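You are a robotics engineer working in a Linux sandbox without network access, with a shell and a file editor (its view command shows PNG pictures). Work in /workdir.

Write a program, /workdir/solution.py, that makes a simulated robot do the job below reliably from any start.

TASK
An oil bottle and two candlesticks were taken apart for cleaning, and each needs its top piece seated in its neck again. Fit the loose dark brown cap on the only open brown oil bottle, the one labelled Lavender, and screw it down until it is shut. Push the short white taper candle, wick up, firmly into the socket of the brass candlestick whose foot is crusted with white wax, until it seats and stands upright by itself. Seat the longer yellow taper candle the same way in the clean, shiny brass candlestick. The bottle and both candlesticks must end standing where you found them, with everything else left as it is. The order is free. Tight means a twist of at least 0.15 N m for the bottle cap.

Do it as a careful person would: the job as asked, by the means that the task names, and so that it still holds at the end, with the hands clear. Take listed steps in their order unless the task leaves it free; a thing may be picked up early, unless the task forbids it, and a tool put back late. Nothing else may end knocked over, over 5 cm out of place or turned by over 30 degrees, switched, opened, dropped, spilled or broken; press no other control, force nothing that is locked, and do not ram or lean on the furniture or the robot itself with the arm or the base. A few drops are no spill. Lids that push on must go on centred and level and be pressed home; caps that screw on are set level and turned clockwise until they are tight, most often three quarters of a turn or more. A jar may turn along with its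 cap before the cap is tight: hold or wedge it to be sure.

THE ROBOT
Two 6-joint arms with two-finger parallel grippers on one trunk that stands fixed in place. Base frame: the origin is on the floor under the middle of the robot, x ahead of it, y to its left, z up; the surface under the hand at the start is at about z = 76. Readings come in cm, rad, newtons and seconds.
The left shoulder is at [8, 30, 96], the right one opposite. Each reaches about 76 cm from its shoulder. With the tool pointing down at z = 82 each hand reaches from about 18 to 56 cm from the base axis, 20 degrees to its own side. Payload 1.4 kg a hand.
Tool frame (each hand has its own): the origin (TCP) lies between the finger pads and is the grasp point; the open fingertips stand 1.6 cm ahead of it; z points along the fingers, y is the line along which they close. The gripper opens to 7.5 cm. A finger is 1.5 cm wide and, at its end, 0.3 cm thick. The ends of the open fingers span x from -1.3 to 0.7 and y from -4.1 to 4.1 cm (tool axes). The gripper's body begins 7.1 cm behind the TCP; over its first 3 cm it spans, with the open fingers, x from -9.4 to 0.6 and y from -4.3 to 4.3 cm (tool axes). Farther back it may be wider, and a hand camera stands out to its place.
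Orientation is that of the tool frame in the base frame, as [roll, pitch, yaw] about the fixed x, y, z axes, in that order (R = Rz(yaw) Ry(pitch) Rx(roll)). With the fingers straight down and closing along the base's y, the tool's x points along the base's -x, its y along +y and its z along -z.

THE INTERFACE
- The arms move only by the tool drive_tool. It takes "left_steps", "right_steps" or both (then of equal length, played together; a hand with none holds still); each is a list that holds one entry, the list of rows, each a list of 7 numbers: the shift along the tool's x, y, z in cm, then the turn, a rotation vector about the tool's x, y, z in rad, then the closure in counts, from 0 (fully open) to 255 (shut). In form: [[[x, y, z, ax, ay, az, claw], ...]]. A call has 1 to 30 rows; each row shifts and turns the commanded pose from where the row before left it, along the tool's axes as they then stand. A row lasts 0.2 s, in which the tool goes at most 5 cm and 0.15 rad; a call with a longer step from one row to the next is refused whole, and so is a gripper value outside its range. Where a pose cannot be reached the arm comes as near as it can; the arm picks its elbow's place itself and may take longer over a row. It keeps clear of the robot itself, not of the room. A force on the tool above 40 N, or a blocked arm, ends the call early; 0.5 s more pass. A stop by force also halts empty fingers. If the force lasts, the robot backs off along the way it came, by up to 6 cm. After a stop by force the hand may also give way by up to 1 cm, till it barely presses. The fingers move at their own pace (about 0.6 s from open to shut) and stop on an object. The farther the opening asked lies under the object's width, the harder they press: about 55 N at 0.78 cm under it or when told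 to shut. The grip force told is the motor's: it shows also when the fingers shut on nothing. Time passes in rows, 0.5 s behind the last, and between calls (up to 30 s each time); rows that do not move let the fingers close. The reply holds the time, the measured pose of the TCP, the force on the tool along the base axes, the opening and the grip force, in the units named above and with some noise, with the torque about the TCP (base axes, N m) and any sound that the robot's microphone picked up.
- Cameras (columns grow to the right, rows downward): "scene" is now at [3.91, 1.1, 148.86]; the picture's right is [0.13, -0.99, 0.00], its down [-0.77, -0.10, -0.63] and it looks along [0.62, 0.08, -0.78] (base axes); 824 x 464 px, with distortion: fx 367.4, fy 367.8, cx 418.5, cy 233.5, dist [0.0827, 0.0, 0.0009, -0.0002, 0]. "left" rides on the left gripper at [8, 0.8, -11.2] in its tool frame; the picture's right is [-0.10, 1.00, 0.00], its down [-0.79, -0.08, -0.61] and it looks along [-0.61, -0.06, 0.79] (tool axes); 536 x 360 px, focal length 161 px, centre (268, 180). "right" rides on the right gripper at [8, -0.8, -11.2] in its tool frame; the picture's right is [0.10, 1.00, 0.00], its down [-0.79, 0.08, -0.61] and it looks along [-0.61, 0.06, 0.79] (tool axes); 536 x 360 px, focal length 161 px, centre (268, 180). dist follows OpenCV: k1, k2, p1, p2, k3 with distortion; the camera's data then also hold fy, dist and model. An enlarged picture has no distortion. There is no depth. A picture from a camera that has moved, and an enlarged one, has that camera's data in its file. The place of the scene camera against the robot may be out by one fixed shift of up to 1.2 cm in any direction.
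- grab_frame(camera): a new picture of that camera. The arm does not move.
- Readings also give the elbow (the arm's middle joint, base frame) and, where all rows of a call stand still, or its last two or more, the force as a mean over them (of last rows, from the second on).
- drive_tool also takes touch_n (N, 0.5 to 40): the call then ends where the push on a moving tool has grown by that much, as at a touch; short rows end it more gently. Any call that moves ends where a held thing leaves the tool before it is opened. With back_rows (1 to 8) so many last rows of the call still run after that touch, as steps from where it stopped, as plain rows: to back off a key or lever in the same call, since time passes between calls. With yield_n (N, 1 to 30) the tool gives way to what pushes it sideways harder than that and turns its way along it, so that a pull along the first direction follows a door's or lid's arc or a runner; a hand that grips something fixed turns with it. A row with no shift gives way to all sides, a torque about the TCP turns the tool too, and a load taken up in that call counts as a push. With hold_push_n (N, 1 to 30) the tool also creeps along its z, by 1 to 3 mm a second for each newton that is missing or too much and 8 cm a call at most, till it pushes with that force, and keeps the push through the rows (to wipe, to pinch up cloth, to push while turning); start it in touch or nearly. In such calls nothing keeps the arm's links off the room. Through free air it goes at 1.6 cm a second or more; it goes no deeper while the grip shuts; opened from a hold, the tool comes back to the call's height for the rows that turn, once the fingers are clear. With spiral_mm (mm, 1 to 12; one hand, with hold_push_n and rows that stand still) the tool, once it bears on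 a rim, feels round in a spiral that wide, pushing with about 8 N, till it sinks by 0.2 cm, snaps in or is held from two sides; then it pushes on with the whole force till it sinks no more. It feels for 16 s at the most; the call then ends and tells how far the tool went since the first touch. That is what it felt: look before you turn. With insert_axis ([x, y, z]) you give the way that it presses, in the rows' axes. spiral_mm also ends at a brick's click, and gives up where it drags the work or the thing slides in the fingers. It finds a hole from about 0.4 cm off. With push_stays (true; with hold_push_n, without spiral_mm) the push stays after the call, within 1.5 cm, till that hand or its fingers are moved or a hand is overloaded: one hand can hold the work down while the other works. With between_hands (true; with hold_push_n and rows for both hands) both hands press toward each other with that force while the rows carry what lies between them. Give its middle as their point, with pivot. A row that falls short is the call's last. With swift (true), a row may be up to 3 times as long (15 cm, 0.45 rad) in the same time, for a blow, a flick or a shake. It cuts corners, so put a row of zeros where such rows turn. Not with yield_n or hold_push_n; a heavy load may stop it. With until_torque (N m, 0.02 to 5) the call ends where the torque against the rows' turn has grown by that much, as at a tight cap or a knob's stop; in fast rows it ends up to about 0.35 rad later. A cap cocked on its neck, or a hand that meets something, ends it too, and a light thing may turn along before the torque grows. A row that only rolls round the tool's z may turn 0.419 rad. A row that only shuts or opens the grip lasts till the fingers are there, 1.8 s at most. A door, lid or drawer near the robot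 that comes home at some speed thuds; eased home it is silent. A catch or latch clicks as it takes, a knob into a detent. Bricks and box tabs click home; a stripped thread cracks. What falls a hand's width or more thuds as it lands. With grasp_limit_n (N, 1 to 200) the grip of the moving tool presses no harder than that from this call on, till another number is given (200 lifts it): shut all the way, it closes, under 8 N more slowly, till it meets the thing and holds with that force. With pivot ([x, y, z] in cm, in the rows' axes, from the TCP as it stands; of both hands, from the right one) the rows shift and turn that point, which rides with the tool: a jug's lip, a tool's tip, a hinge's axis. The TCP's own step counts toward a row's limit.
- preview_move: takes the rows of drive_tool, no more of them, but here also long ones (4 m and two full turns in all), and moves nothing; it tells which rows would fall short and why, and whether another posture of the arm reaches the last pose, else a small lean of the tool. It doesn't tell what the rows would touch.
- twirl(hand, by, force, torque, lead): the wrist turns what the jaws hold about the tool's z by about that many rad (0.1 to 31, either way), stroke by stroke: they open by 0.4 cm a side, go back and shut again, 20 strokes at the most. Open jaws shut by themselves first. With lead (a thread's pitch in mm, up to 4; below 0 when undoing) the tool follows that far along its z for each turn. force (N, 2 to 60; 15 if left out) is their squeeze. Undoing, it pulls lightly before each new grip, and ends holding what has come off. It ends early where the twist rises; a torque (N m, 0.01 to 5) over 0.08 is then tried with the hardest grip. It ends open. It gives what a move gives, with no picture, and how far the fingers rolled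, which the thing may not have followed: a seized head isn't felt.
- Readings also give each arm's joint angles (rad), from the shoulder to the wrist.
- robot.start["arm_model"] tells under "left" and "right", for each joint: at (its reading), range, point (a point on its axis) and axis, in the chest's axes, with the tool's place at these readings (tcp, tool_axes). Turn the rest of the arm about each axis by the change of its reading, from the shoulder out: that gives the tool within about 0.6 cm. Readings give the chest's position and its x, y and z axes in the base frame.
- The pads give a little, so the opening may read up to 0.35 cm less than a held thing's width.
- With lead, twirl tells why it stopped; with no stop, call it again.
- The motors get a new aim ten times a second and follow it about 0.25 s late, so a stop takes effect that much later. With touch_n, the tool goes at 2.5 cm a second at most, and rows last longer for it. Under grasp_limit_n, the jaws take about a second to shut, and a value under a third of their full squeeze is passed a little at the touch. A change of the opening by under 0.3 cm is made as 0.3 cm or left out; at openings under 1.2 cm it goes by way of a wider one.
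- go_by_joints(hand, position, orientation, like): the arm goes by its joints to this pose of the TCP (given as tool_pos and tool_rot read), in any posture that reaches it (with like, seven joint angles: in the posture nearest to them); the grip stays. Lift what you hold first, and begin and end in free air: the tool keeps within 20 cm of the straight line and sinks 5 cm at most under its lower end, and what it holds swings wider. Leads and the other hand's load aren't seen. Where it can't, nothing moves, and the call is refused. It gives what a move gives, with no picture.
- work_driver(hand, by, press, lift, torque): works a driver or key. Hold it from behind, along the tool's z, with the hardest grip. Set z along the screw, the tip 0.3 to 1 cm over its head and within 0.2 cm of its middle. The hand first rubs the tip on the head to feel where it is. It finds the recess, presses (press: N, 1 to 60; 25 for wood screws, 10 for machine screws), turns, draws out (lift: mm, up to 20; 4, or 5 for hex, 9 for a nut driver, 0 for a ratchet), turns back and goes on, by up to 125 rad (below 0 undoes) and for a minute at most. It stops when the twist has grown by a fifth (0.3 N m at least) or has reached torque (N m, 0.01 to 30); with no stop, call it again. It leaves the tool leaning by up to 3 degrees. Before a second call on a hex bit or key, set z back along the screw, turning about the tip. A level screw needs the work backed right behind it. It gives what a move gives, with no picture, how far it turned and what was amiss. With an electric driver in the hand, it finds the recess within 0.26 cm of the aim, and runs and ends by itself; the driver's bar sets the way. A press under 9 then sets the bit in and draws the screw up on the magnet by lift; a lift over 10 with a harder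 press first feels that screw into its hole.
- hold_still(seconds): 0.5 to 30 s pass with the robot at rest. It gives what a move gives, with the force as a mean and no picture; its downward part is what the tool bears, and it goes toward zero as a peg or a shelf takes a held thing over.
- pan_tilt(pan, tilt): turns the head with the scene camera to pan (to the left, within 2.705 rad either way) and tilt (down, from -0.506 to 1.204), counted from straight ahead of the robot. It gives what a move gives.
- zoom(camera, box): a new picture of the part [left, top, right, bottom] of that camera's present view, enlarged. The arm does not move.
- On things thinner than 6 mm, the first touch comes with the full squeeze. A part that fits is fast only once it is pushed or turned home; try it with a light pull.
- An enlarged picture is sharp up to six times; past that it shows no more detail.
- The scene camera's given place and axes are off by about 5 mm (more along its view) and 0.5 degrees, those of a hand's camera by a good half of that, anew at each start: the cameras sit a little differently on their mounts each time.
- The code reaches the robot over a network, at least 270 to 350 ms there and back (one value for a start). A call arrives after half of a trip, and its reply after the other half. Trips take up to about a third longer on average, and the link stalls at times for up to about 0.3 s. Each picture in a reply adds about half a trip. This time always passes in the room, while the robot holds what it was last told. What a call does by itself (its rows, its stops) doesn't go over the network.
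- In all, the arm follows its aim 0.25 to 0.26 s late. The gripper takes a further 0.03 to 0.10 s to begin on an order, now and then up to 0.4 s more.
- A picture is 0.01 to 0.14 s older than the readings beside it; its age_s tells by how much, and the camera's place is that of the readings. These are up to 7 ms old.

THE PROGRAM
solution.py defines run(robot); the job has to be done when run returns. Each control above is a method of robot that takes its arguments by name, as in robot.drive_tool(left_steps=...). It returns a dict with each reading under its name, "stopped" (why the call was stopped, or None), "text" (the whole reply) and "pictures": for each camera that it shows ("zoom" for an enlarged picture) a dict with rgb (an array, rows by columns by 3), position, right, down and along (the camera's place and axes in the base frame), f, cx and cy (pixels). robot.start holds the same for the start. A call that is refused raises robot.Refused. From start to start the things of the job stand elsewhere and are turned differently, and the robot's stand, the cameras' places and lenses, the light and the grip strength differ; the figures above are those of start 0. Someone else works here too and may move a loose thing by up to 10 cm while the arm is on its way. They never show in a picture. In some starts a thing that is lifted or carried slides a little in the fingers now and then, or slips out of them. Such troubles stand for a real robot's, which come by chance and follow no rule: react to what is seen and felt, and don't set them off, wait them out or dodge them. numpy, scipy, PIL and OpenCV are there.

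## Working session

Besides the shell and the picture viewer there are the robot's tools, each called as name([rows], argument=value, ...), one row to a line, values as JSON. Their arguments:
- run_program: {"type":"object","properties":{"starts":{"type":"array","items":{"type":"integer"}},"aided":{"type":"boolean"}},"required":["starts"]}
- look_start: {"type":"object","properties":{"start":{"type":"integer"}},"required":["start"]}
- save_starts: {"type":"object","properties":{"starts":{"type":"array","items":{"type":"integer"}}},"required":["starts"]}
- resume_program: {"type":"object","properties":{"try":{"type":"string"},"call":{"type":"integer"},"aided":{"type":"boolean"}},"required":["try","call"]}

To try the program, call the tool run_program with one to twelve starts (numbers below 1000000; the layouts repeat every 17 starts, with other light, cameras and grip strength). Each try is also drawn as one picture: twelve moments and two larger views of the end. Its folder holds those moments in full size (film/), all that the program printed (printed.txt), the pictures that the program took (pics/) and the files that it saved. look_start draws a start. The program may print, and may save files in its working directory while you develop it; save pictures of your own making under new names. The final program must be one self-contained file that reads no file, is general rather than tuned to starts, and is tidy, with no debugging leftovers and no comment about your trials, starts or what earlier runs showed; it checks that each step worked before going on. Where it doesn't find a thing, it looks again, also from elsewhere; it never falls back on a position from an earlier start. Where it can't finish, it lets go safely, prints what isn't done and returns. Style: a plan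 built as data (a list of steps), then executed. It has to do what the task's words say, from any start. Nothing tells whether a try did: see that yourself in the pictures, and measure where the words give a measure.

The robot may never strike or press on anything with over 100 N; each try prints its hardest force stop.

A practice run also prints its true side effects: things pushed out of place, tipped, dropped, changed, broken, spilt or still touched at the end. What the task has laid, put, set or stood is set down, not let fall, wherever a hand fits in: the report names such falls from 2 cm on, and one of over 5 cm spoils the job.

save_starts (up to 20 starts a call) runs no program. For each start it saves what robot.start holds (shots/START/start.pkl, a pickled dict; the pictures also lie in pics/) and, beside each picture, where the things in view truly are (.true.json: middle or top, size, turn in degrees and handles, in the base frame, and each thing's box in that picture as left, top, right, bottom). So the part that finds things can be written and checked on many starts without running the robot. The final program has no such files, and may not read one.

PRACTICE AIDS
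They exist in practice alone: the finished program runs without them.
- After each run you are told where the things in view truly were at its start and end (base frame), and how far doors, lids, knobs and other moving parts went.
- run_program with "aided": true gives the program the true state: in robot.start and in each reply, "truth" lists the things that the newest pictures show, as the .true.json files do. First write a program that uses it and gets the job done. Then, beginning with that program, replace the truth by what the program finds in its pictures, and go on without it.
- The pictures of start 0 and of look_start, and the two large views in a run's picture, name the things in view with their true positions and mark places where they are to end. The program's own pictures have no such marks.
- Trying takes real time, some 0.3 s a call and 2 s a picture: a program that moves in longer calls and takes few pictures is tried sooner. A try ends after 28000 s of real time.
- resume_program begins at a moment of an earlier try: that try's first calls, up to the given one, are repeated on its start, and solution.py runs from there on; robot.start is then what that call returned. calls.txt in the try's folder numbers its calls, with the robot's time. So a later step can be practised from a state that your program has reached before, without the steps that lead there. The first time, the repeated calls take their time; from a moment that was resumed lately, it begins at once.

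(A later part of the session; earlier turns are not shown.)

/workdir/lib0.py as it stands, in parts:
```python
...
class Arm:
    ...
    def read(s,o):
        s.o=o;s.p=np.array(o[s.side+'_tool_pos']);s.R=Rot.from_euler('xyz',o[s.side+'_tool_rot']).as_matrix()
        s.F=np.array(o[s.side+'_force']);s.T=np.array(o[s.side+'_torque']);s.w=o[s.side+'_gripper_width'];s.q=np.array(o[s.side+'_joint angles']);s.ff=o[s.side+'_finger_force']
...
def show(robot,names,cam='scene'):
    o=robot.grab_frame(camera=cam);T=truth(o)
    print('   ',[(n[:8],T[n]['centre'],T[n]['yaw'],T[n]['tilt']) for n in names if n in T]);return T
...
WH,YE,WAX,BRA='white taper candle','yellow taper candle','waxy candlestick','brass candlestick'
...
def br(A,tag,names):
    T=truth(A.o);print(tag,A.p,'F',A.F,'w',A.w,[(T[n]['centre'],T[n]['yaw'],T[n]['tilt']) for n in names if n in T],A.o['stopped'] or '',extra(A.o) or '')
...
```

run_program(starts=[0], aided=true)

```text
start 0: the program ran to its end; ended at 116 s after 53 calls; force stops 0; side effects: white taper is still touched; picture: runs/011_start0/film.png
truly, at the start (base frame, cm): lavender oil bottle middle [42.3, 12.9, 80.0], turned 140.0 degrees; white taper candle middle [40.7, 35.0, 77.0], turned -90.0 degrees; waxy candlestick socket top [56.0, 27.0, 89.6], turned -89.0 degrees; yellow taper candle middle [38.5, -16.0, 77.0], turned -90.0 degrees; brass candlestick socket top [56.0, -8.0, 89.6], turned -97.0 degrees; bottle cap middle [39.0, 18.0, 77.1], turned -90.0 degrees; waxy candlestick middle [56.0, 27.0, 83.9], turned -90.0 degrees; trust card middle [62.0, -32.6, 76.9], its own corners [[54.8, -27.9, 76.8], [55.0, -37.5, 76.8], [69.2, -37.3, 76.9], [69.0, -27.6, 76.9]], 100% lying open; moss card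 middle [62.0, -32.5, 76.8], its own corners [[54.8, -27.8, 76.8], [55.0, -37.5, 76.8], [69.2, -37.2, 76.8], [69.0, -27.5, 76.8]], 100% lying open; frost card middle [62.0, -32.5, 76.3], its own corners [[54.8, -27.7, 76.2], [55.0, -37.4, 76.2], [69.2, -37.2, 76.2], [69.0, -27.5, 76.2]], 100% lying open; brass candlestick middle [56.0, -8.0, 83.9], turned -90.0 degrees; marbled listen card middle [62.5, -46.5, 76.1], its own corners [[54.9, -42.4, 76.0], [55.9, -52.1, 76.0], [70.1, -50.6, 76.0], [69.1, -40.9, 76.0]], 100% lying open; shelter card middle [61.4, 51.1, 76.2], its own corners [[54.0, 55.5, 76.1], [54.6, 45.8, 76.1], [68.8, 46.7, 76.1], [68.2, 56.4, 76.1]], 100% lying open; purple stone middle [62.5, 51.0, 77.0], turned 145.0 degrees; marbled begin card middle [61.4, 5.9, 76.1], its own corners [[55.5, 12.1, 76.0], [53.4, 2.6, 76.0], [67.3, -0.4, 76.0], [69.3, 9.1, 76.1]], 100% lying open; marbled breathe card middle [64.4, 7.3, 76.0], its own corners [[56.7, 11.1, 76.0], [58.1, 1.5, 76.0], [72.1, 3.5, 76.0], [70.7, 13.1, 76.0]], 100% lying open
truly, at the end (base frame, cm): lavender oil bottle middle [42.3, 12.9, 80.0], turned 140.0 degrees; white taper candle middle [56.0, 26.8, 94.0], turned 68.0 degrees; waxy candlestick socket top [55.9, 26.9, 89.6], turned -87.0 degrees; yellow taper candle middle [38.5, -16.0, 77.0], turned -90.0 degrees; brass candlestick socket top [56.0, -8.0, 89.6], turned -97.0 degrees; waxy candlestick middle [55.9, 26.9, 83.9], turned -88.0 degrees; trust card middle [62.0, -32.6, 76.9], its own corners [[54.8, -27.9, 76.8], [55.0, -37.5, 76.8], [69.2, -37.3, 76.9], [69.0, -27.6, 76.9]], 100% lying open; moss card middle [62.0, -32.5, 76.8], its own corners [[54.8, -27.8, 76.8], [55.0, -37.5, 76.8], [69.2, -37.2, 76.8], [69.0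, -27.5, 76.8]], 100% lying open; bottle cap middle [39.0, 18.0, 77.1], turned -90.0 degrees; bottle cap middle [80.0, 31.4, 83.5], turned -70.0 degrees; hive card middle [74.6, 18.1, 76.8], its own corners [[66.4, 20.7, 77.1], [69.2, 11.5, 76.3], [82.8, 15.6, 76.4], [80.0, 24.8, 77.1]], 100% lying open; jasper chip middle [76.6, 29.7, 76.3], turned -70.0 degrees; brass candlestick middle [56.0, -8.0, 83.9], turned -90.0 degrees; marbled breathe card middle [64.4, 7.3, 76.0], its own corners [[56.7, 11.1, 76.0], [58.1, 1.5, 76.0], [72.1, 3.5, 76.0], [70.7, 13.1, 76.0]], 100% lying open; marbled begin card middle [61.4, 5.9, 76.1], its own corners [[55.5, 12.1, 76.0], [53.4, 2.6, 76.0], [67.3, -0.4, 76.0], [69.3, 9.1, 76.1]], 100% lying open; bottle cap middle [82.2, 25.0, 83.5], turned -56.0 degrees
truly, parts that move: lighter trigger slides from 0 (shut) to 9 (open) mm: -0 at the start, -0 to -0 on the way, -0 at the end
 1']
push 17 [55.35 27.12 94.63] F [-2.3  0.   0.1] w 1.79 [([55.9, 26.8, 93.9], 68.0, 2), ([55.9, 26.9, 83.9], -88.0, 0)] stopped in row 9 (left hand): the arm was blocked; the commanded pose is now the measured one ['stops so far: 2', 'stopped in row 9 (left hand): the arm was blocked; the commanded pose is now the measured one']
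      err [0. 0. 0.] 0.0
  pull 4 [55.55 27.2  95.1 ] F [-3.5 -0.7 -1.9] w 1.79 [([56.1, 26.8, 94.2], 68.0, 2), ([55.9, 26.9, 83.9], -88.0, 0)]  ['stops so far: 2']
```

```bash
cd /workdir; cat runs/011*/printed.txt | cut -c1-200 | tail -n +14; tail -3 runs/011*/calls.txt
```

```text
    [('white ta', [56.1, 26.9, 96.7], 68.0, 3), ('waxy can', [56.0, 27.0, 83.9], -90.0, 0)]
   aim 1 [0.02 0.01 0.19]
    [('white ta', [56.0, 26.9, 96.7], 68.0, 3), ('waxy can', [56.0, 27.0, 83.9], -90.0, 0)]
down [55.51 27.09 96.8 ] F [-0.1  1.1  2.8] w 1.79 [([56.1, 26.9, 96.0], 68.0, 3), ([56.0, 27.0, 83.9], -90.0, 0)]  
down [55.49 27.04 95.98] F [ 1.1 -0.1  1.5] w 1.79 [([56.1, 26.9, 95.2], 68.0, 3), ([56.0, 27.0, 83.9], -90.0, 0)]  
down [55.48 27.05 95.15] F [0.3 0.3 1.6] w 1.79 [([56.1, 26.9, 94.3], 68.0, 3), ([56.0, 27.0, 83.9], -90.0, 0)]  
down [55.54 27.01 94.65] F [-2.2  0.2  4.9] w 1.79 [([56.1, 26.8, 93.9], 68.0, 2), ([56.0, 27.0, 83.9], -90.0, 0)]  
push 3 [55.52 27.05 94.56] F [-3.3  0.9  5.1] w 1.79 [([56.1, 26.9, 93.9], 68.0, 2), ([56.0, 27.0, 83.9], -90.0, 0)]  
push 5 [55.49 27.05 94.47] F [-2.3  0.1  7.9] w 1.79 [([56.1, 26.9, 93.9], 68.0, 2), ([56.0, 27.0, 83.9], -90.0, 0)]  
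push 5 [55.5  27.08 94.53] F [-2.  -0.8  4.1] w 1.79 [([56.1, 26.9, 93.9], 68.0, 2), ([56.0, 27.0, 83.9], -90.0, 0)]  
      err [ 2.13 -0.08  4.06] 0.15583301625760757
  pull 4 [55.99 26.95 95.45] F [-0.7  1.5 -4.3] w 1.79 [([56.5, 26.8, 94.5], 68.0, 2), ([56.5, 27.0, 83.9], -90.0, 0)]  
push 8 [55.75 27.16 94.44] F [ 2.4 -0.2  5.6] w 1.79 [([56.4, 26.8, 93.9], 68.0, 2), ([56.4, 27.0, 83.9], -90.0, 0)]  
      err [ 3.87 -0.02  6.2 ] 0.2409363482482536
  pull 4 [56.04 26.98 95.41] F [-0.4 -0.5 -2.9] w 1.79 [([56.6, 26.8, 94.5], 68.0, 2), ([56.5, 27.0, 83.9], -90.0, 0)]  
push 11 [55.38 27.1  94.24] F [ 0.1  0.4 10.9] w 1.79 [([56.1, 26.8, 93.9], 68.0, 2), ([56.1, 27.0, 83.9], -89.0, 0)]  
      err [ 5.14 -0.08  8.09] 0.3159440799936248
  pull 4 [56.   26.99 95.46] F [-1.4 -0.4 -3.8] w 1.79 [([56.5, 26.8, 94.5], 68.0, 2), ([56.4, 26.9, 84.0], -89.0, 1)]  
push 14 [55.9  27.05 95.23] F [ 0.2 -0.7 -0.1] w 1.79 [([56.5, 26.7, 94.5], 68.0, 2), ([56.7, 26.9, 83.9], -89.0, 1)] stopped in row 9 (left hand): the arm was blocked; the commanded pose is now the m
      err [0. 0. 0.] 0.0
  pull 4 [55.64 27.08 94.93] F [-0.5 -0.5 -2.7] w 1.79 [([56.2, 26.7, 94.0], 68.0, 2), ([56.1, 26.9, 83.9], -89.0, 0)]  ['stops so far: 1']
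push 17 [55.35 27.12 94.63] F [-2.3  0.   0.1] w 1.79 [([55.9, 26.8, 93.9], 68.0, 2), ([55.9, 26.9, 83.9], -88.0, 0)] stopped in row 9 (left hand): the arm was blocked; the commanded pose is now the m
      err [0. 0. 0.] 0.0
  pull 4 [55.55 27.2  95.1 ] F [-3.5 -0.7 -1.9] w 1.79 [([56.1, 26.8, 94.2], 68.0, 2), ([55.9, 26.9, 83.9], -88.0, 0)]  ['stops so far: 2']
                                                                                                                                                                                                        
51 111.8 s drive_tool
52 113.7 s drive_tool
53 116.2 s drive_tool
```

```bash
cd /workdir && ls && cat kin.py && cat lib0.py && cat e.py
```

```text
camerr.py
e.py
kin.py
lib.py
lib0.py
montage.py
pics
runs
shots
solution.py
start0
view
import numpy as np
from scipy.spatial.transform import Rotation as Rot
def unit(v):
    v=np.asarray(v,float); return v/np.linalg.norm(v)
def rotvec(v): return Rot.from_rotvec(v).as_matrix()
def fk(m,q,chest=np.array([0,0,96.])):
    R=np.eye(3);p=np.zeros(3)
    for i in range(7):
        a=np.array(m['axis'][i]);
        if not a.any(): continue
        Ri=rotvec(unit(a)*(q[i]-m['at'][i])); pt=np.array(m['point'][i])
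        p=p+R@(pt-Ri@pt); R=R@Ri
    return chest+p+R@np.array(m['tcp']), R@np.array(m['tool_axes']).T
L1,L2,L3,WZ,WX=26.40,25.23,7.39,16.64,4.37
def ik(side,p,R):
    s=1 if side=='left' else -1
    W=p-WZ*R[:,2]-WX*R[:,0]-np.array([6,30*s,96.])
    yaw=np.arctan2(W[1],W[0]); e=np.array([np.cos(yaw),np.sin(yaw),0]); n=np.array([-e[1],e[0],0]); z=R[:,2]
    b=np.arcsin(np.clip(z@n,-1,1))
    d=unit(z-(z@n)*n); a5=np.cross(d,n)
    x0=-a5; y0=np.cross(z,x0)
    roll=np.arctan2(R[:,0]@y0,R[:,0]@x0)
    P=W-L3*d; r=P@e-2; h=P[2]; D=np.hypot(r,h)
    c=(D*D-L1*L1-L2*L2)/(2*L1*L2)
    if abs(c)>1: return None,D
    el=np.arccos(c); up=np.arctan2(h,r)+np.arctan2(L2*np.sin(el),L1+L2*np.cos(el))
    q2=np.pi/2-up; q3=el+0.240; pit=np.arctan2(-d[2],d@e)
    q4=pit+np.pi/2-q2-q3
    return np.array([-s*yaw,q2,0,q3,q4,np.pi/2+s*b,-s*roll]),D
LO=np.array([-2.58,-1.535,-1,0.28,-1.535,0.035,-2.059]);HI=np.array([3.02,2.059,1,3.054,1.535,3.106,2.059])
def margin(q): return -1 if q is None else min((q-LO).min(),(HI-q).min())
def toolR(heading,pitch,cam_under=True):
    z=np.array([np.cos(heading)*np.cos(pitch),np.sin(heading)*np.cos(pitch),-np.sin(pitch)])
    y=np.array([-np.sin(heading),np.cos(heading),0])*(1 if cam_under else -1)
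    return np.c_[np.cross(y,z),y,z]
def fk2(side,q):
    s=1 if side=='left' else -1
    yaw=-s*q[0]; e=np.array([np.cos(yaw),np.sin(yaw),0]); n=np.array([-e[1],e[0],0]); Z=np.array([0,0,1.])
    ang=lambda a: np.cos(a)*e+np.sin(a)*Z
    up=np.pi/2-q[1]; pit=q[4]-np.pi/2+q[1]+q[3]; d=ang(-pit)
    W=np.array([6,30*s,96.])+2*e+L1*ang(up)+L2*ang(up-(q[3]-.240))+L3*d
    b=s*(q[5]-np.pi/2); z=np.cos(b)*d+np.sin(b)*n; x0=-np.cross(d,n); y0=np.cross(z,x0); r=-s*q[6]
    x=np.cos(r)*x0+np.sin(r)*y0
    return W+WZ*z+WX*x, np.c_[x,np.cross(z,x),z]
np.set_printoptions(precision=2,suppress=True,linewidth=170)
import cv2, pickle
from scipy.spatial.transform import Slerp
class Arm:
    def __init__(s,robot,side):
        s.r=robot;s.side=side;s.read(robot.start);s.cp=s.p.copy();s.cR=s.R.copy();s.claw=0
    def read(s,o):
        s.o=o;s.p=np.array(o[s.side+'_tool_pos']);s.R=Rot.from_euler('xyz',o[s.side+'_tool_rot']).as_matrix()
        s.F=np.array(o[s.side+'_force']);s.T=np.array(o[s.side+'_torque']);s.w=o[s.side+'_gripper_width'];s.q=np.array(o[s.side+'_joint angles']);s.ff=o[s.side+'_finger_force']
    def rows(s,p,R,v=3.,w=.13,n=None):
        rv=Rot.from_matrix(s.cR.T@R).as_rotvec()
        n=n or max(1,int(np.ceil(max(np.linalg.norm(p-s.cp)/v,np.linalg.norm(rv)/w))))
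        out=[];Rk=s.cR;d=(p-s.cp)/n
        for k in range(n):
            out.append([*(Rk.T@d),*(rv/n),s.claw]);Rk=Rk@rotvec(rv/n)
        return [[float(x) for x in r] for r in out]
    def go(s,p=None,R=None,claw=None,v=3.,w=.13,tag='',n=None,still=0,**kw):
        p=s.cp if p is None else np.array(p,float);R=s.cR if R is None else R
        if claw is not None:s.claw=claw
        rows=s.rows(p,R,v,w,n)+[[0,0,0,0,0,0,s.claw]]*still
        for i in range(0,len(rows),30):
            o=s.r.drive_tool(**{s.side+'_steps':[rows[i:i+30]]},**kw);s.read(o)
            if o['stopped']:break
        s.cp=p.copy();s.cR=R.copy()
        s.log(tag);return o
    def log(s,tag=''):
        print(tag,s.side[0],'t%.1f'%s.o['time_s'],'p',s.p,'err',s.p-s.cp,'rerr',np.degrees(Rot.from_matrix(s.R@s.cR.T).as_rotvec()),'F',s.F,'T',s.T,'w',s.w,s.ff,s.o['stopped'] or '')
def project(cam,P):
    q=(np.asarray(P,float)-cam['position'])@np.c_[cam['right'],cam['down'],cam['along']];u=q[...,:2]/q[...,2:]
    if 'dist' in cam:u=u*(1+cam['dist'][0]*(u**2).sum(-1,keepdims=True))
    return u*cam['f']+[cam['cx'],cam['cy']]
def handcam(A):
    s=1 if A.side=='left' else -1
    return dict(position=A.p+A.R@[8,.8*s,-11.2],right=A.R@[-.097*s,.9953,0],down=A.R@[-.787,-.0765*s,-.612],along=A.R@[-.609,-.0595*s,.791],f=161.1,cx=268,cy=180)
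def zoom(robot,name,cam,P,half):
    u=project(cam,P);H,W=(464,824) if name=='scene' else (360,536)
    h=half*cam['f']/((np.array(P)-cam['position'])@cam['along']);h=min(h,H/2);w=h*W/H
    u=np.clip(u,[w,h],[W-w,H-h])
    return robot.zoom(camera=name,box=[float(x) for x in (u[0]-w,u[1]-h,u[0]+w,u[1]+h)])['pictures']['zoom']
def truth(o): return {t['name']:t for t in o['truth']}
rad=np.radians
def show(robot,names,cam='scene'):
    o=robot.grab_frame(camera=cam);T=truth(o)
    print('   ',[(n[:8],T[n]['centre'],T[n]['yaw'],T[n]['tilt']) for n in names if n in T]);return T
def tt(o,names):
    T=truth(o);print('   ',[(n[:8],T[n]['centre'],T[n]['yaw'],T[n]['tilt']) for n in names if n in T]);return T
def settle(A,p,R=None,n=3,tol=.06):
    p=np.array(p,float);R=A.cR if R is None else R
    c=p.copy();cR=R
    for k in range(n):
        rows=A.rows(c+[-.4,.4,1.],cR);A.cp=c+[-.4,.4,1.];A.cR=cR
        rows+=A.rows(c,cR,n=3);A.cp=c.copy()
        o=A.r.drive_tool(**{A.side+'_steps':[rows]});A.read(o)
        e=p-A.p;print('   settle',e,np.degrees(Rot.from_matrix(R@A.R.T).as_rotvec()))
        if np.linalg.norm(e)<tol:break
        c=c+e
    return o
CAP,BOT='bottle cap','lavender oil bottle'
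def jgo(A,qs,ns,**kw):
    rows=[]
    for q,n in zip(qs,ns):
        p,R=fk2(A.side,q);rows+=A.rows(p,R,n=n);A.cp=p;A.cR=R
    o=A.r.drive_tool(**{A.side+'_steps':[rows]},**kw);A.read(o)
    if o['stopped']:A.cp=A.p.copy();A.cR=A.R.copy()
    return o
def qm(A): return ik(A.side,A.p,A.R)[0]
DB=np.array([5,13,0,7,5,5,6])*1e-3
def aim(A,p,R=None,way=(0,0,-1),n=2,tol=.05):
    R=A.cR if R is None else R;p=np.array(p,float)
    q0=ik(A.side,p,R)[0];s=np.sign(ik(A.side,p+np.array(way)*.5,R)[0]-q0+1e-9);s[2]=0
    qc=q0+s*DB
    for k in range(n):
        o=jgo(A,[qc-s*.035,qc-s*.035,qc],[2,1,5]);e=p-A.p
        if np.linalg.norm(e)<tol:break
        qc=qc+.7*(q0-qm(A))
    print('   aim',k,e);return o
def dither(A,p=None,R=None):
    q0=ik(A.side,A.cp if p is None else np.array(p,float),A.cR if R is None else R)[0]
    s=np.sign(ik(A.side,A.cp-[0,0,1],A.cR)[0]-ik(A.side,A.cp,A.cR)[0]+1e-9)*DB/.013
    am=[-.028,.023,-.019,.015,-.012,.009,-.006,.003,0]
    return jgo(A,[q0+s*a for a in am],[2]*9)
def turn(A,ang,step=.15,**kw):
    n=int(np.ceil(abs(ang)/step));o=A.r.drive_tool(**{A.side+'_steps':[[[0,0,0,0,0,ang/n,A.claw]]*n]},**kw);A.read(o);A.cR=A.cR@rotvec([0,0,ang]);return o
def brief(A,tag):
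    T=truth(A.o);print(tag,A.p,'j6 %.2f'%A.q[6],'F',A.F,'Tz %.2f'%A.T[2],A.w,[(T[n]['centre'],T[n]['yaw'],T[n]['tilt']) for n in (CAP,BOT) if n in T],A.o['stopped'] or '',[l for l in A.o['text'].split('\n') if not l.startswith(('left','right','chest','head','time'))] or '')
WH,YE,WAX,BRA='white taper candle','yellow taper candle','waxy candlestick','brass candlestick'
JJ=[0,1,3,4,5,6]
def jac(side,q):
    p,R=fk2(side,q);J=np.zeros((6,7))
    for j in JJ:
        d=np.zeros(7);d[j]=1e-5;p2,R2=fk2(side,q+d);J[:3,j]=(p2-p)/1e-3;J[3:,j]=Rot.from_matrix(R2@R.T).as_rotvec()/1e-5
    return J
def jmove(A,p,R,v=4.,w=.14):
    q0=ik(A.side,A.cp,A.cR)[0];q1=ik(A.side,np.array(p,float),R)[0];assert margin(q1)>0,q1
    for n in range(1,200):
        P=[fk2(A.side,q0+(q1-q0)*t/n) for t in range(n+1)]
        if all(np.linalg.norm(a[0]-b[0])<v and Rot.from_matrix(a[1].T@b[1]).magnitude()<w for a,b in zip(P,P[1:])):break
    qs=[q0+(q1-q0)*t/n for t in range(1,n+1)]
    for i in range(0,n,30): o=jgo(A,qs[i:i+30],[1]*30)
    return o
def extra(o): return [l for l in o['text'].split('\n') if not l.startswith(('left','right','chest','head','time'))]
def br(A,tag,names):
    T=truth(A.o);print(tag,A.p,'F',A.F,'w',A.w,[(T[n]['centre'],T[n]['yaw'],T[n]['tilt']) for n in names if n in T],A.o['stopped'] or '',extra(A.o) or '')
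KJ=np.array([80,80,1e9,80,10,10,10.])
def pushq(side,q,F): return q+jac(side,q).T@np.r_[F,0,0,0]/KJ
def run(robot):
    L=Arm(robot,'left');T=truth(robot.start);sc=robot.start['pictures']['scene']
    D=[];rd=L.read
    def read(o):
        rd(o)
        q=ik('left',L.cp,L.cR)[0];D.append((q,qm(L),L.F,L.T))
    L.read=read;L.log=lambda *a:None
    c=np.array(T[WH]['centre']);s=np.array(T[WAX]['centre']);N=[WH,WAX]
    G=toolR(0,rad(90));L.go([*c[:2],84],G,claw=80);aim(L,[*c[:2],77.8],n=1);L.go(claw=255,grasp_limit_n=30);br(L,'grip',N)
    L.go([*c[:2],80.5]);L.go([38,30,80.5],toolR(rad(-95),rad(90)));aim(L,[38,30,77.8],n=1);br(L,'down',N);L.go(claw=80);L.go([38,30,86]);br(L,'up',N)
    G=toolR(rad(85),rad(110));jmove(L,[38,30,86],G);T=show(robot,N,'left');c=np.array(T[WH]['centre']);a=np.array([np.cos(rad(85)),np.sin(rad(85)),0])
    g=c+.5*a-G[:,2]*.5
    aim(L,g+[0,0,4],n=1);zoom(robot,'left',handcam(L),c,6);aim(L,g,n=1);L.go(claw=255,grasp_limit_n=200);br(L,'grip',N);zoom(robot,'left',handcam(L),c,6)
    L.go(L.cp+[0,0,10]);G=toolR(rad(-25),rad(22));jmove(L,[45,31,100],G);br(L,'turned',N)
    p=np.array([s[0]-.5,s[1],97.6]);L.go(p+[0,0,2])
    for k in range(3):
        o=aim(L,p,G);T=show(robot,N,'left')
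        e=s-T[WH]['centre'];e[2]+=7.9+4.25+.8
        if abs(e[:2]).max()<.05:break
        p=L.p+e
    z0=L.p[2];c0=L.cp.copy();R0=L.cR.copy()
    for k in range(4):
        L.go(L.cp-[0,0,.8],v=.2);br(L,'down',N)
        if L.p[2]>z0-.8*(k+1)+.5:break
    for F in (3,5):
        q=ik('left',np.array([c0[0],c0[1],L.p[2]-1.]),R0)[0]
        jgo(L,[pushq('left',q,[0,0,-F])],[5]);br(L,'push %d'%F,N)
    z=L.p[2];q=ik('left',np.array([c0[0]+.1,c0[1],z]),R0)[0]
    for F in (5,8,11,14,17):
        jgo(L,[pushq('left',q,[0,0,-F])]*2,[6,3]);br(L,'push %d'%F,N);print('      err',L.p-L.cp,Rot.from_matrix(L.R.T@L.cR).magnitude())
        jgo(L,[q],[8]);
        for P in (4,7):
            jgo(L,[pushq('left',q,[0,0,P])],[5]);br(L,'  pull %d'%P,N)
            if L.p[2]>z+.4:break
        jgo(L,[q],[8])
    print(' '*2000)
```

View /workdir/start0/pics/000_scene.png

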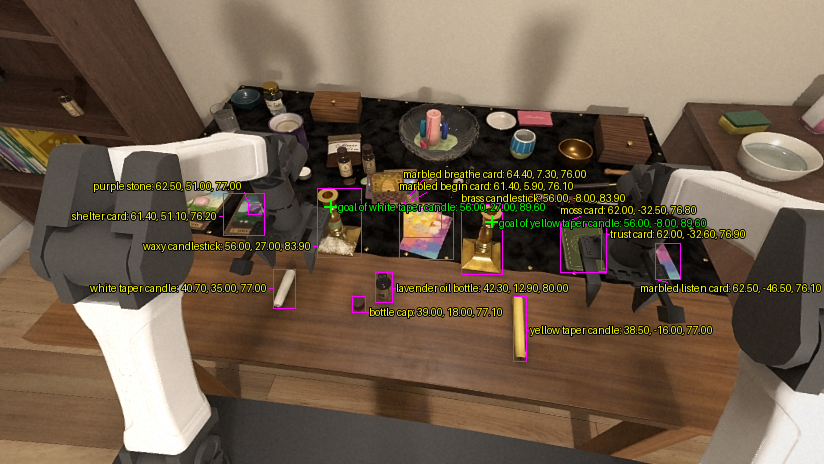

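```bash
cd /workdir && cat runs/011_start0/printed.txt | cut -c1-260 && cat runs/011_start0/calls.txt | cut -c1-200 | head -60; ls runs runs/011_start0; cat shots/0/pics/000_scene.true.json | head -c 3000
```

```text
   aim 0 [0.18 0.1  0.13]
grip [40.49 34.9  77.57] F [-0.8 -0.2  2.2] w 1.86 [([40.7, 34.9, 77.0], -91.0, 91), ([56.0, 27.0, 83.9], -90.0, 0)]  
   aim 0 [0.19 0.03 0.26]
down [37.81 29.97 77.54] F [0.3 1.2 1.4] w 1.86 [([38.0, 29.7, 77.0], 174.0, 91), ([56.0, 27.0, 83.9], -90.0, 0)]  
up [37.75 29.93 85.49] F [-2.3  1.7 -2.3] w 5.16 [([38.0, 29.7, 77.0], 174.0, 91), ([56.0, 27.0, 83.9], -90.0, 0)]  
    [('white ta', [38.0, 29.7, 77.0], 174.0, 91), ('waxy can', [56.0, 27.0, 83.9], -90.0, 0)]
   aim 0 [0.16 0.08 0.13]
   aim 0 [-0.18 -0.19 -0.28]
grip [37.95 30.45 77.73] F [-2.6  2.   4.1] w 1.8 [([37.8, 29.7, 77.0], 174.0, 91), ([56.0, 27.0, 83.9], -90.0, 0)]  
turned [44.99 31.1  99.76] F [2.3 0.6 1.5] w 1.8 [([45.5, 30.8, 98.9], 68.0, 3), ([56.0, 27.0, 83.9], -90.0, 0)]  
   aim 1 [0.03 0.1  0.04]
    [('white ta', [56.0, 26.8, 96.8], 68.0, 3), ('waxy can', [56.0, 27.0, 83.9], -90.0, 0)]
   aim 1 [-0.08  0.02  0.09]
    [('white ta', [56.1, 26.9, 96.7], 68.0, 3), ('waxy can', [56.0, 27.0, 83.9], -90.0, 0)]
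   aim 1 [0.02 0.01 0.19]
    [('white ta', [56.0, 26.9, 96.7], 68.0, 3), ('waxy can', [56.0, 27.0, 83.9], -90.0, 0)]
down [55.51 27.09 96.8 ] F [-0.1  1.1  2.8] w 1.79 [([56.1, 26.9, 96.0], 68.0, 3), ([56.0, 27.0, 83.9], -90.0, 0)]  
down [55.49 27.04 95.98] F [ 1.1 -0.1  1.5] w 1.79 [([56.1, 26.9, 95.2], 68.0, 3), ([56.0, 27.0, 83.9], -90.0, 0)]  
down [55.48 27.05 95.15] F [0.3 0.3 1.6] w 1.79 [([56.1, 26.9, 94.3], 68.0, 3), ([56.0, 27.0, 83.9], -90.0, 0)]  
down [55.54 27.01 94.65] F [-2.2  0.2  4.9] w 1.79 [([56.1, 26.8, 93.9], 68.0, 2), ([56.0, 27.0, 83.9], -90.0, 0)]  
push 3 [55.52 27.05 94.56] F [-3.3  0.9  5.1] w 1.79 [([56.1, 26.9, 93.9], 68.0, 2), ([56.0, 27.0, 83.9], -90.0, 0)]  
push 5 [55.49 27.05 94.47] F [-2.3  0.1  7.9] w 1.79 [([56.1, 26.9, 93.9], 68.0, 2), ([56.0, 27.0, 83.9], -90.0, 0)]  
push 5 [55.5  27.08 94.53] F [-2.  -0.8  4.1] w 1.79 [([56.1, 26.9, 93.9], 68.0, 2), ([56.0, 27.0, 83.9], -90.0, 0)]  
      err [ 2.13 -0.08  4.06] 0.15583301625760757
  pull 4 [55.99 26.95 95.45] F [-0.7  1.5 -4.3] w 1.79 [([56.5, 26.8, 94.5], 68.0, 2), ([56.5, 27.0, 83.9], -90.0, 0)]  
push 8 [55.75 27.16 94.44] F [ 2.4 -0.2  5.6] w 1.79 [([56.4, 26.8, 93.9], 68.0, 2), ([56.4, 27.0, 83.9], -90.0, 0)]  
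      err [ 3.87 -0.02  6.2 ] 0.2409363482482536
  pull 4 [56.04 26.98 95.41] F [-0.4 -0.5 -2.9] w 1.79 [([56.6, 26.8, 94.5], 68.0, 2), ([56.5, 27.0, 83.9], -90.0, 0)]  
push 11 [55.38 27.1  94.24] F [ 0.1  0.4 10.9] w 1.79 [([56.1, 26.8, 93.9], 68.0, 2), ([56.1, 27.0, 83.9], -89.0, 0)]  
      err [ 5.14 -0.08  8.09] 0.3159440799936248
  pull 4 [56.   26.99 95.46] F [-1.4 -0.4 -3.8] w 1.79 [([56.5, 26.8, 94.5], 68.0, 2), ([56.4, 26.9, 84.0], -89.0, 1)]  
push 14 [55.9  27.05 95.23] F [ 0.2 -0.7 -0.1] w 1.79 [([56.5, 26.7, 94.5], 68.0, 2), ([56.7, 26.9, 83.9], -89.0, 1)] stopped in row 9 (left hand): the arm was blocked; the commanded pose is now the measured one ['stops so far: 1', 'stopped in row 9 (left hand
      err [0. 0. 0.] 0.0
  pull 4 [55.64 27.08 94.93] F [-0.5 -0.5 -2.7] w 1.79 [([56.2, 26.7, 94.0], 68.0, 2), ([56.1, 26.9, 83.9], -89.0, 0)]  ['stops so far: 1']
push 17 [55.35 27.12 94.63] F [-2.3  0.   0.1] w 1.79 [([55.9, 26.8, 93.9], 68.0, 2), ([55.9, 26.9, 83.9], -88.0, 0)] stopped in row 9 (left hand): the arm was blocked; the commanded pose is now the measured one ['stops so far: 2', 'stopped in row 9 (left hand
      err [0. 0. 0.] 0.0
  pull 4 [55.55 27.2  95.1 ] F [-3.5 -0.7 -1.9] w 1.79 [([56.1, 26.8, 94.2], 68.0, 2), ([55.9, 26.9, 83.9], -88.0, 0)]  ['stops so far: 2']
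                                                                                                                                                                                                                                                                    
1 1.4 s drive_tool
2 3.9 s drive_tool
3 6.5 s drive_tool
4 7.8 s drive_tool
5 11.4 s drive_tool
6 13.9 s drive_tool
7 15.3 s drive_tool
8 16.9 s drive_tool
9 22.5 s drive_tool
10 22.9 s grab_frame
11 25.5 s drive_tool
12 25.9 s zoom
13 28.8 s drive_tool
14 30.6 s drive_tool
15 30.9 s zoom
16 32.8 s drive_tool
17 37.4 s drive_tool
18 39.1 s drive_tool
19 41.6 s drive_tool
20 44.3 s drive_tool
21 44.7 s grab_frame
22 47.4 s drive_tool
23 49.9 s drive_tool
24 50.3 s grab_frame
25 53.0 s drive_tool
26 55.5 s drive_tool
27 55.9 s grab_frame
28 57.8 s drive_tool
29 59.5 s drive_tool
30 61.2 s drive_tool
31 63.0 s drive_tool
32 64.9 s drive_tool
33 66.8 s drive_tool
34 69.5 s drive_tool
35 72.0 s drive_tool
36 73.9 s drive_tool
37 76.4 s drive_tool
38 79.1 s drive_tool
39 81.7 s drive_tool
40 83.5 s drive_tool
41 86.1 s drive_tool
42 88.8 s drive_tool
43 91.3 s drive_tool
44 93.3 s drive_tool
45 95.8 s drive_tool
46 99.0 s drive_tool
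47 101.5 s drive_tool
48 103.4 s drive_tool
49 106.0 s drive_tool
50 109.2 s drive_tool
51 111.8 s drive_tool
52 113.7 s drive_tool
53 116.2 s drive_tool
runs:
002_start0
003_start0
004_start0
005_start1
006_start0
007_start0
008_start0
009_start0
010_start0
011_start0

runs/011_start0:
calls.txt
film
film.png
pics
printed.txt
solution.py
{"time_s": 0.0, "things": [{"name": "lavender oil bottle", "centre": [42.3, 12.9, 80.0], "size": [3.4, 3.4, 8.0], "yaw": 140.0, "tilt": 0, "foot_top_z": [76.0, 84.0], "box": [375, 272, 392, 302]}, {"name": "white taper candle", "centre": [40.7, 35.0, 77.0], "size": [2.1, 2.0, 8.5], "yaw": -90.0, "tilt": 91, "foot_top_z": [75.9, 78.0], "box": [273, 269, 295, 308]}, {"name": "waxy candlestick socket", "top": [56.0, 27.0, 89.6], "size": [2.3, 2.3], "yaw": -89.0}, {"name": "yellow taper candle", "centre": [38.5, -16.0, 77.0], "size": [2.1, 2.0, 13.0], "yaw": -90.0, "tilt": 91, "foot_top_z": [75.9, 78.0], "box": [513, 296, 526, 361]}, {"name": "brass candlestick socket", "top": [56.0, -8.0, 89.6], "size": [2.3, 2.3], "yaw": -97.0}, {"name": "bottle cap", "centre": [39.0, 18.0, 77.1], "size": [2.7, 2.7, 2.2], "yaw": -90.0, "tilt": 0, "foot_top_z": [76.0, 78.2], "box": [352, 296, 365, 312]}, {"name": "waxy candlestick", "centre": [56.0, 27.0, 83.9], "size": [9.1, 9.1, 15.8], "yaw": -90.0, "tilt": 0, "foot_top_z": [76.0, 91.8], "box": [317, 188, 361, 257]}, {"name": "trust card", "centre": [62.0, -32.6, 76.9], "corners": [[69.2, -37.3, 76.9], [69.0, -27.6, 76.9], [54.8, -27.9, 76.8], [55.0, -37.5, 76.8]], "top_z": 76.9, "own_corners": [[54.8, -27.9, 76.8], [55.0, -37.5, 76.8], [69.2, -37.3, 76.9], [69.0, -27.6, 76.9]], "lies_open": 1.0, "box": [560, 221, 606, 272]}, {"name": "moss card", "centre": [62.0, -32.5, 76.8], "corners": [[69.2, -37.2,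 76.8], [69.0, -27.5, 76.8], [54.8, -27.8, 76.8], [55.0, -37.5, 76.8]], "top_z": 76.9, "own_corners": [[54.8, -27.8, 76.8], [55.0, -37.5, 76.8], [69.2, -37.2, 76.8], [69.0, -27.5, 76.8]], "lies_open": 1.0, "box": [560, 224, 601, 272]}, {"name": "frost card", "centre": [62.0, -32.5, 76.3], "corners": [[69.2, -37.2, 76.2], [69.0, -27.5, 76.2], [54.8, -27.7, 76.2], [55.0, -37.4, 76.2]], "top_z": 76.3, "own_corners": [[54.8, -27.7, 76.2], [55.0, -37.4, 76.2], [69.2, -37.2, 76.2], [69.0, -27.5, 76.2]], "lies_open": 1.0}, {"name": "brass candlestick", "centre": [56.0, -8.0, 83.9], "size": [9.1, 9.1, 15.8], "yaw": -90.0, "tilt": 0, "foot_top_z": [76.0, 91.8], "box": [461, 204, 502, 274]}, {"name": "marbled listen card", "centre": [62.5, -46.5, 76.1], "corners": [[70.1, -50.6, 76.0], [69.1, -40.9, 76.0], [54.9, -42.4, 76.0], [55.9, -52.1, 76.0]], "top_z": 76.1, "own_corners": [[54.9, -42.4, 76.0], [55.9, -52.1, 76.0], [70.1, -50.6, 76.0], [69.1, -40.9, 76.0]], "lies_open": 1.0, "box": [655, 243, 680, 279]}, {"name": "shelter card", "centre": [61.4, 51.1, 76.2], "corners": [[68.8, 46.7, 76.1], [68.2, 56.4, 76.1], [54.0, 55.5, 76.1], [54.6, 45.8, 76.1]], "top_z": 76.2, "own_corners": [[54.0, 55.5, 76.1], [54.6, 45.8, 76.1], [68.8, 46.7, 76.1], [68.2, 56.4, 76.1]], "lies_open": 1.0, "box": [223, 193, 264, 235]}, {"name": "purple stone", "centre": [62.5, 51.0, 77.0], "size": [3.2, 2.4, 1.7], "yaw": 145.0, "tilt": 0, "foot_top_z": [76.2, 77.9], "box": [248, 203, 261, 214]}, {"name": "marbled begin card", "centre": [61.4, 5.9, 76
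```

```bash
cd /workdir && cat > e.py <<'EOF'
def run(robot):
    L=Arm(robot,'left');L.claw=255;N=[WH,WAX];L.log=lambda *a:None
    show(robot,N,'left');R0=L.R.copy();p0=L.p.copy()
    for F in (12,16,20,25,30):
        ax=(L.R.T@[0,0,-1.]).tolist()
        o=robot.drive_tool(left_steps=[[[0,0,0,0,0,0,255]]*20],hold_push_n=F,insert_axis=ax);L.read(o);br(L,'push %d'%F,N);print('    t',o['time_s'],np.degrees(Rot.from_matrix(L.R@R0.T).as_rotvec()))
        o=robot.hold_still(seconds=.5);L.read(o);br(L,'   after',N)
        for k in range(3):
            up=(L.R.T@[0,0,.7]).tolist()
            o=robot.drive_tool(left_steps=[[up+[0,0,0,255]]+[[0,0,0,0,0,0,255]]*2]);L.read(o);br(L,'   up',N)
            if L.p[2]>p0[2]+.6:break
    print(' '*2000)
EOF
cat kin.py lib0.py e.py > solution.py
```

```text
(no output)
```

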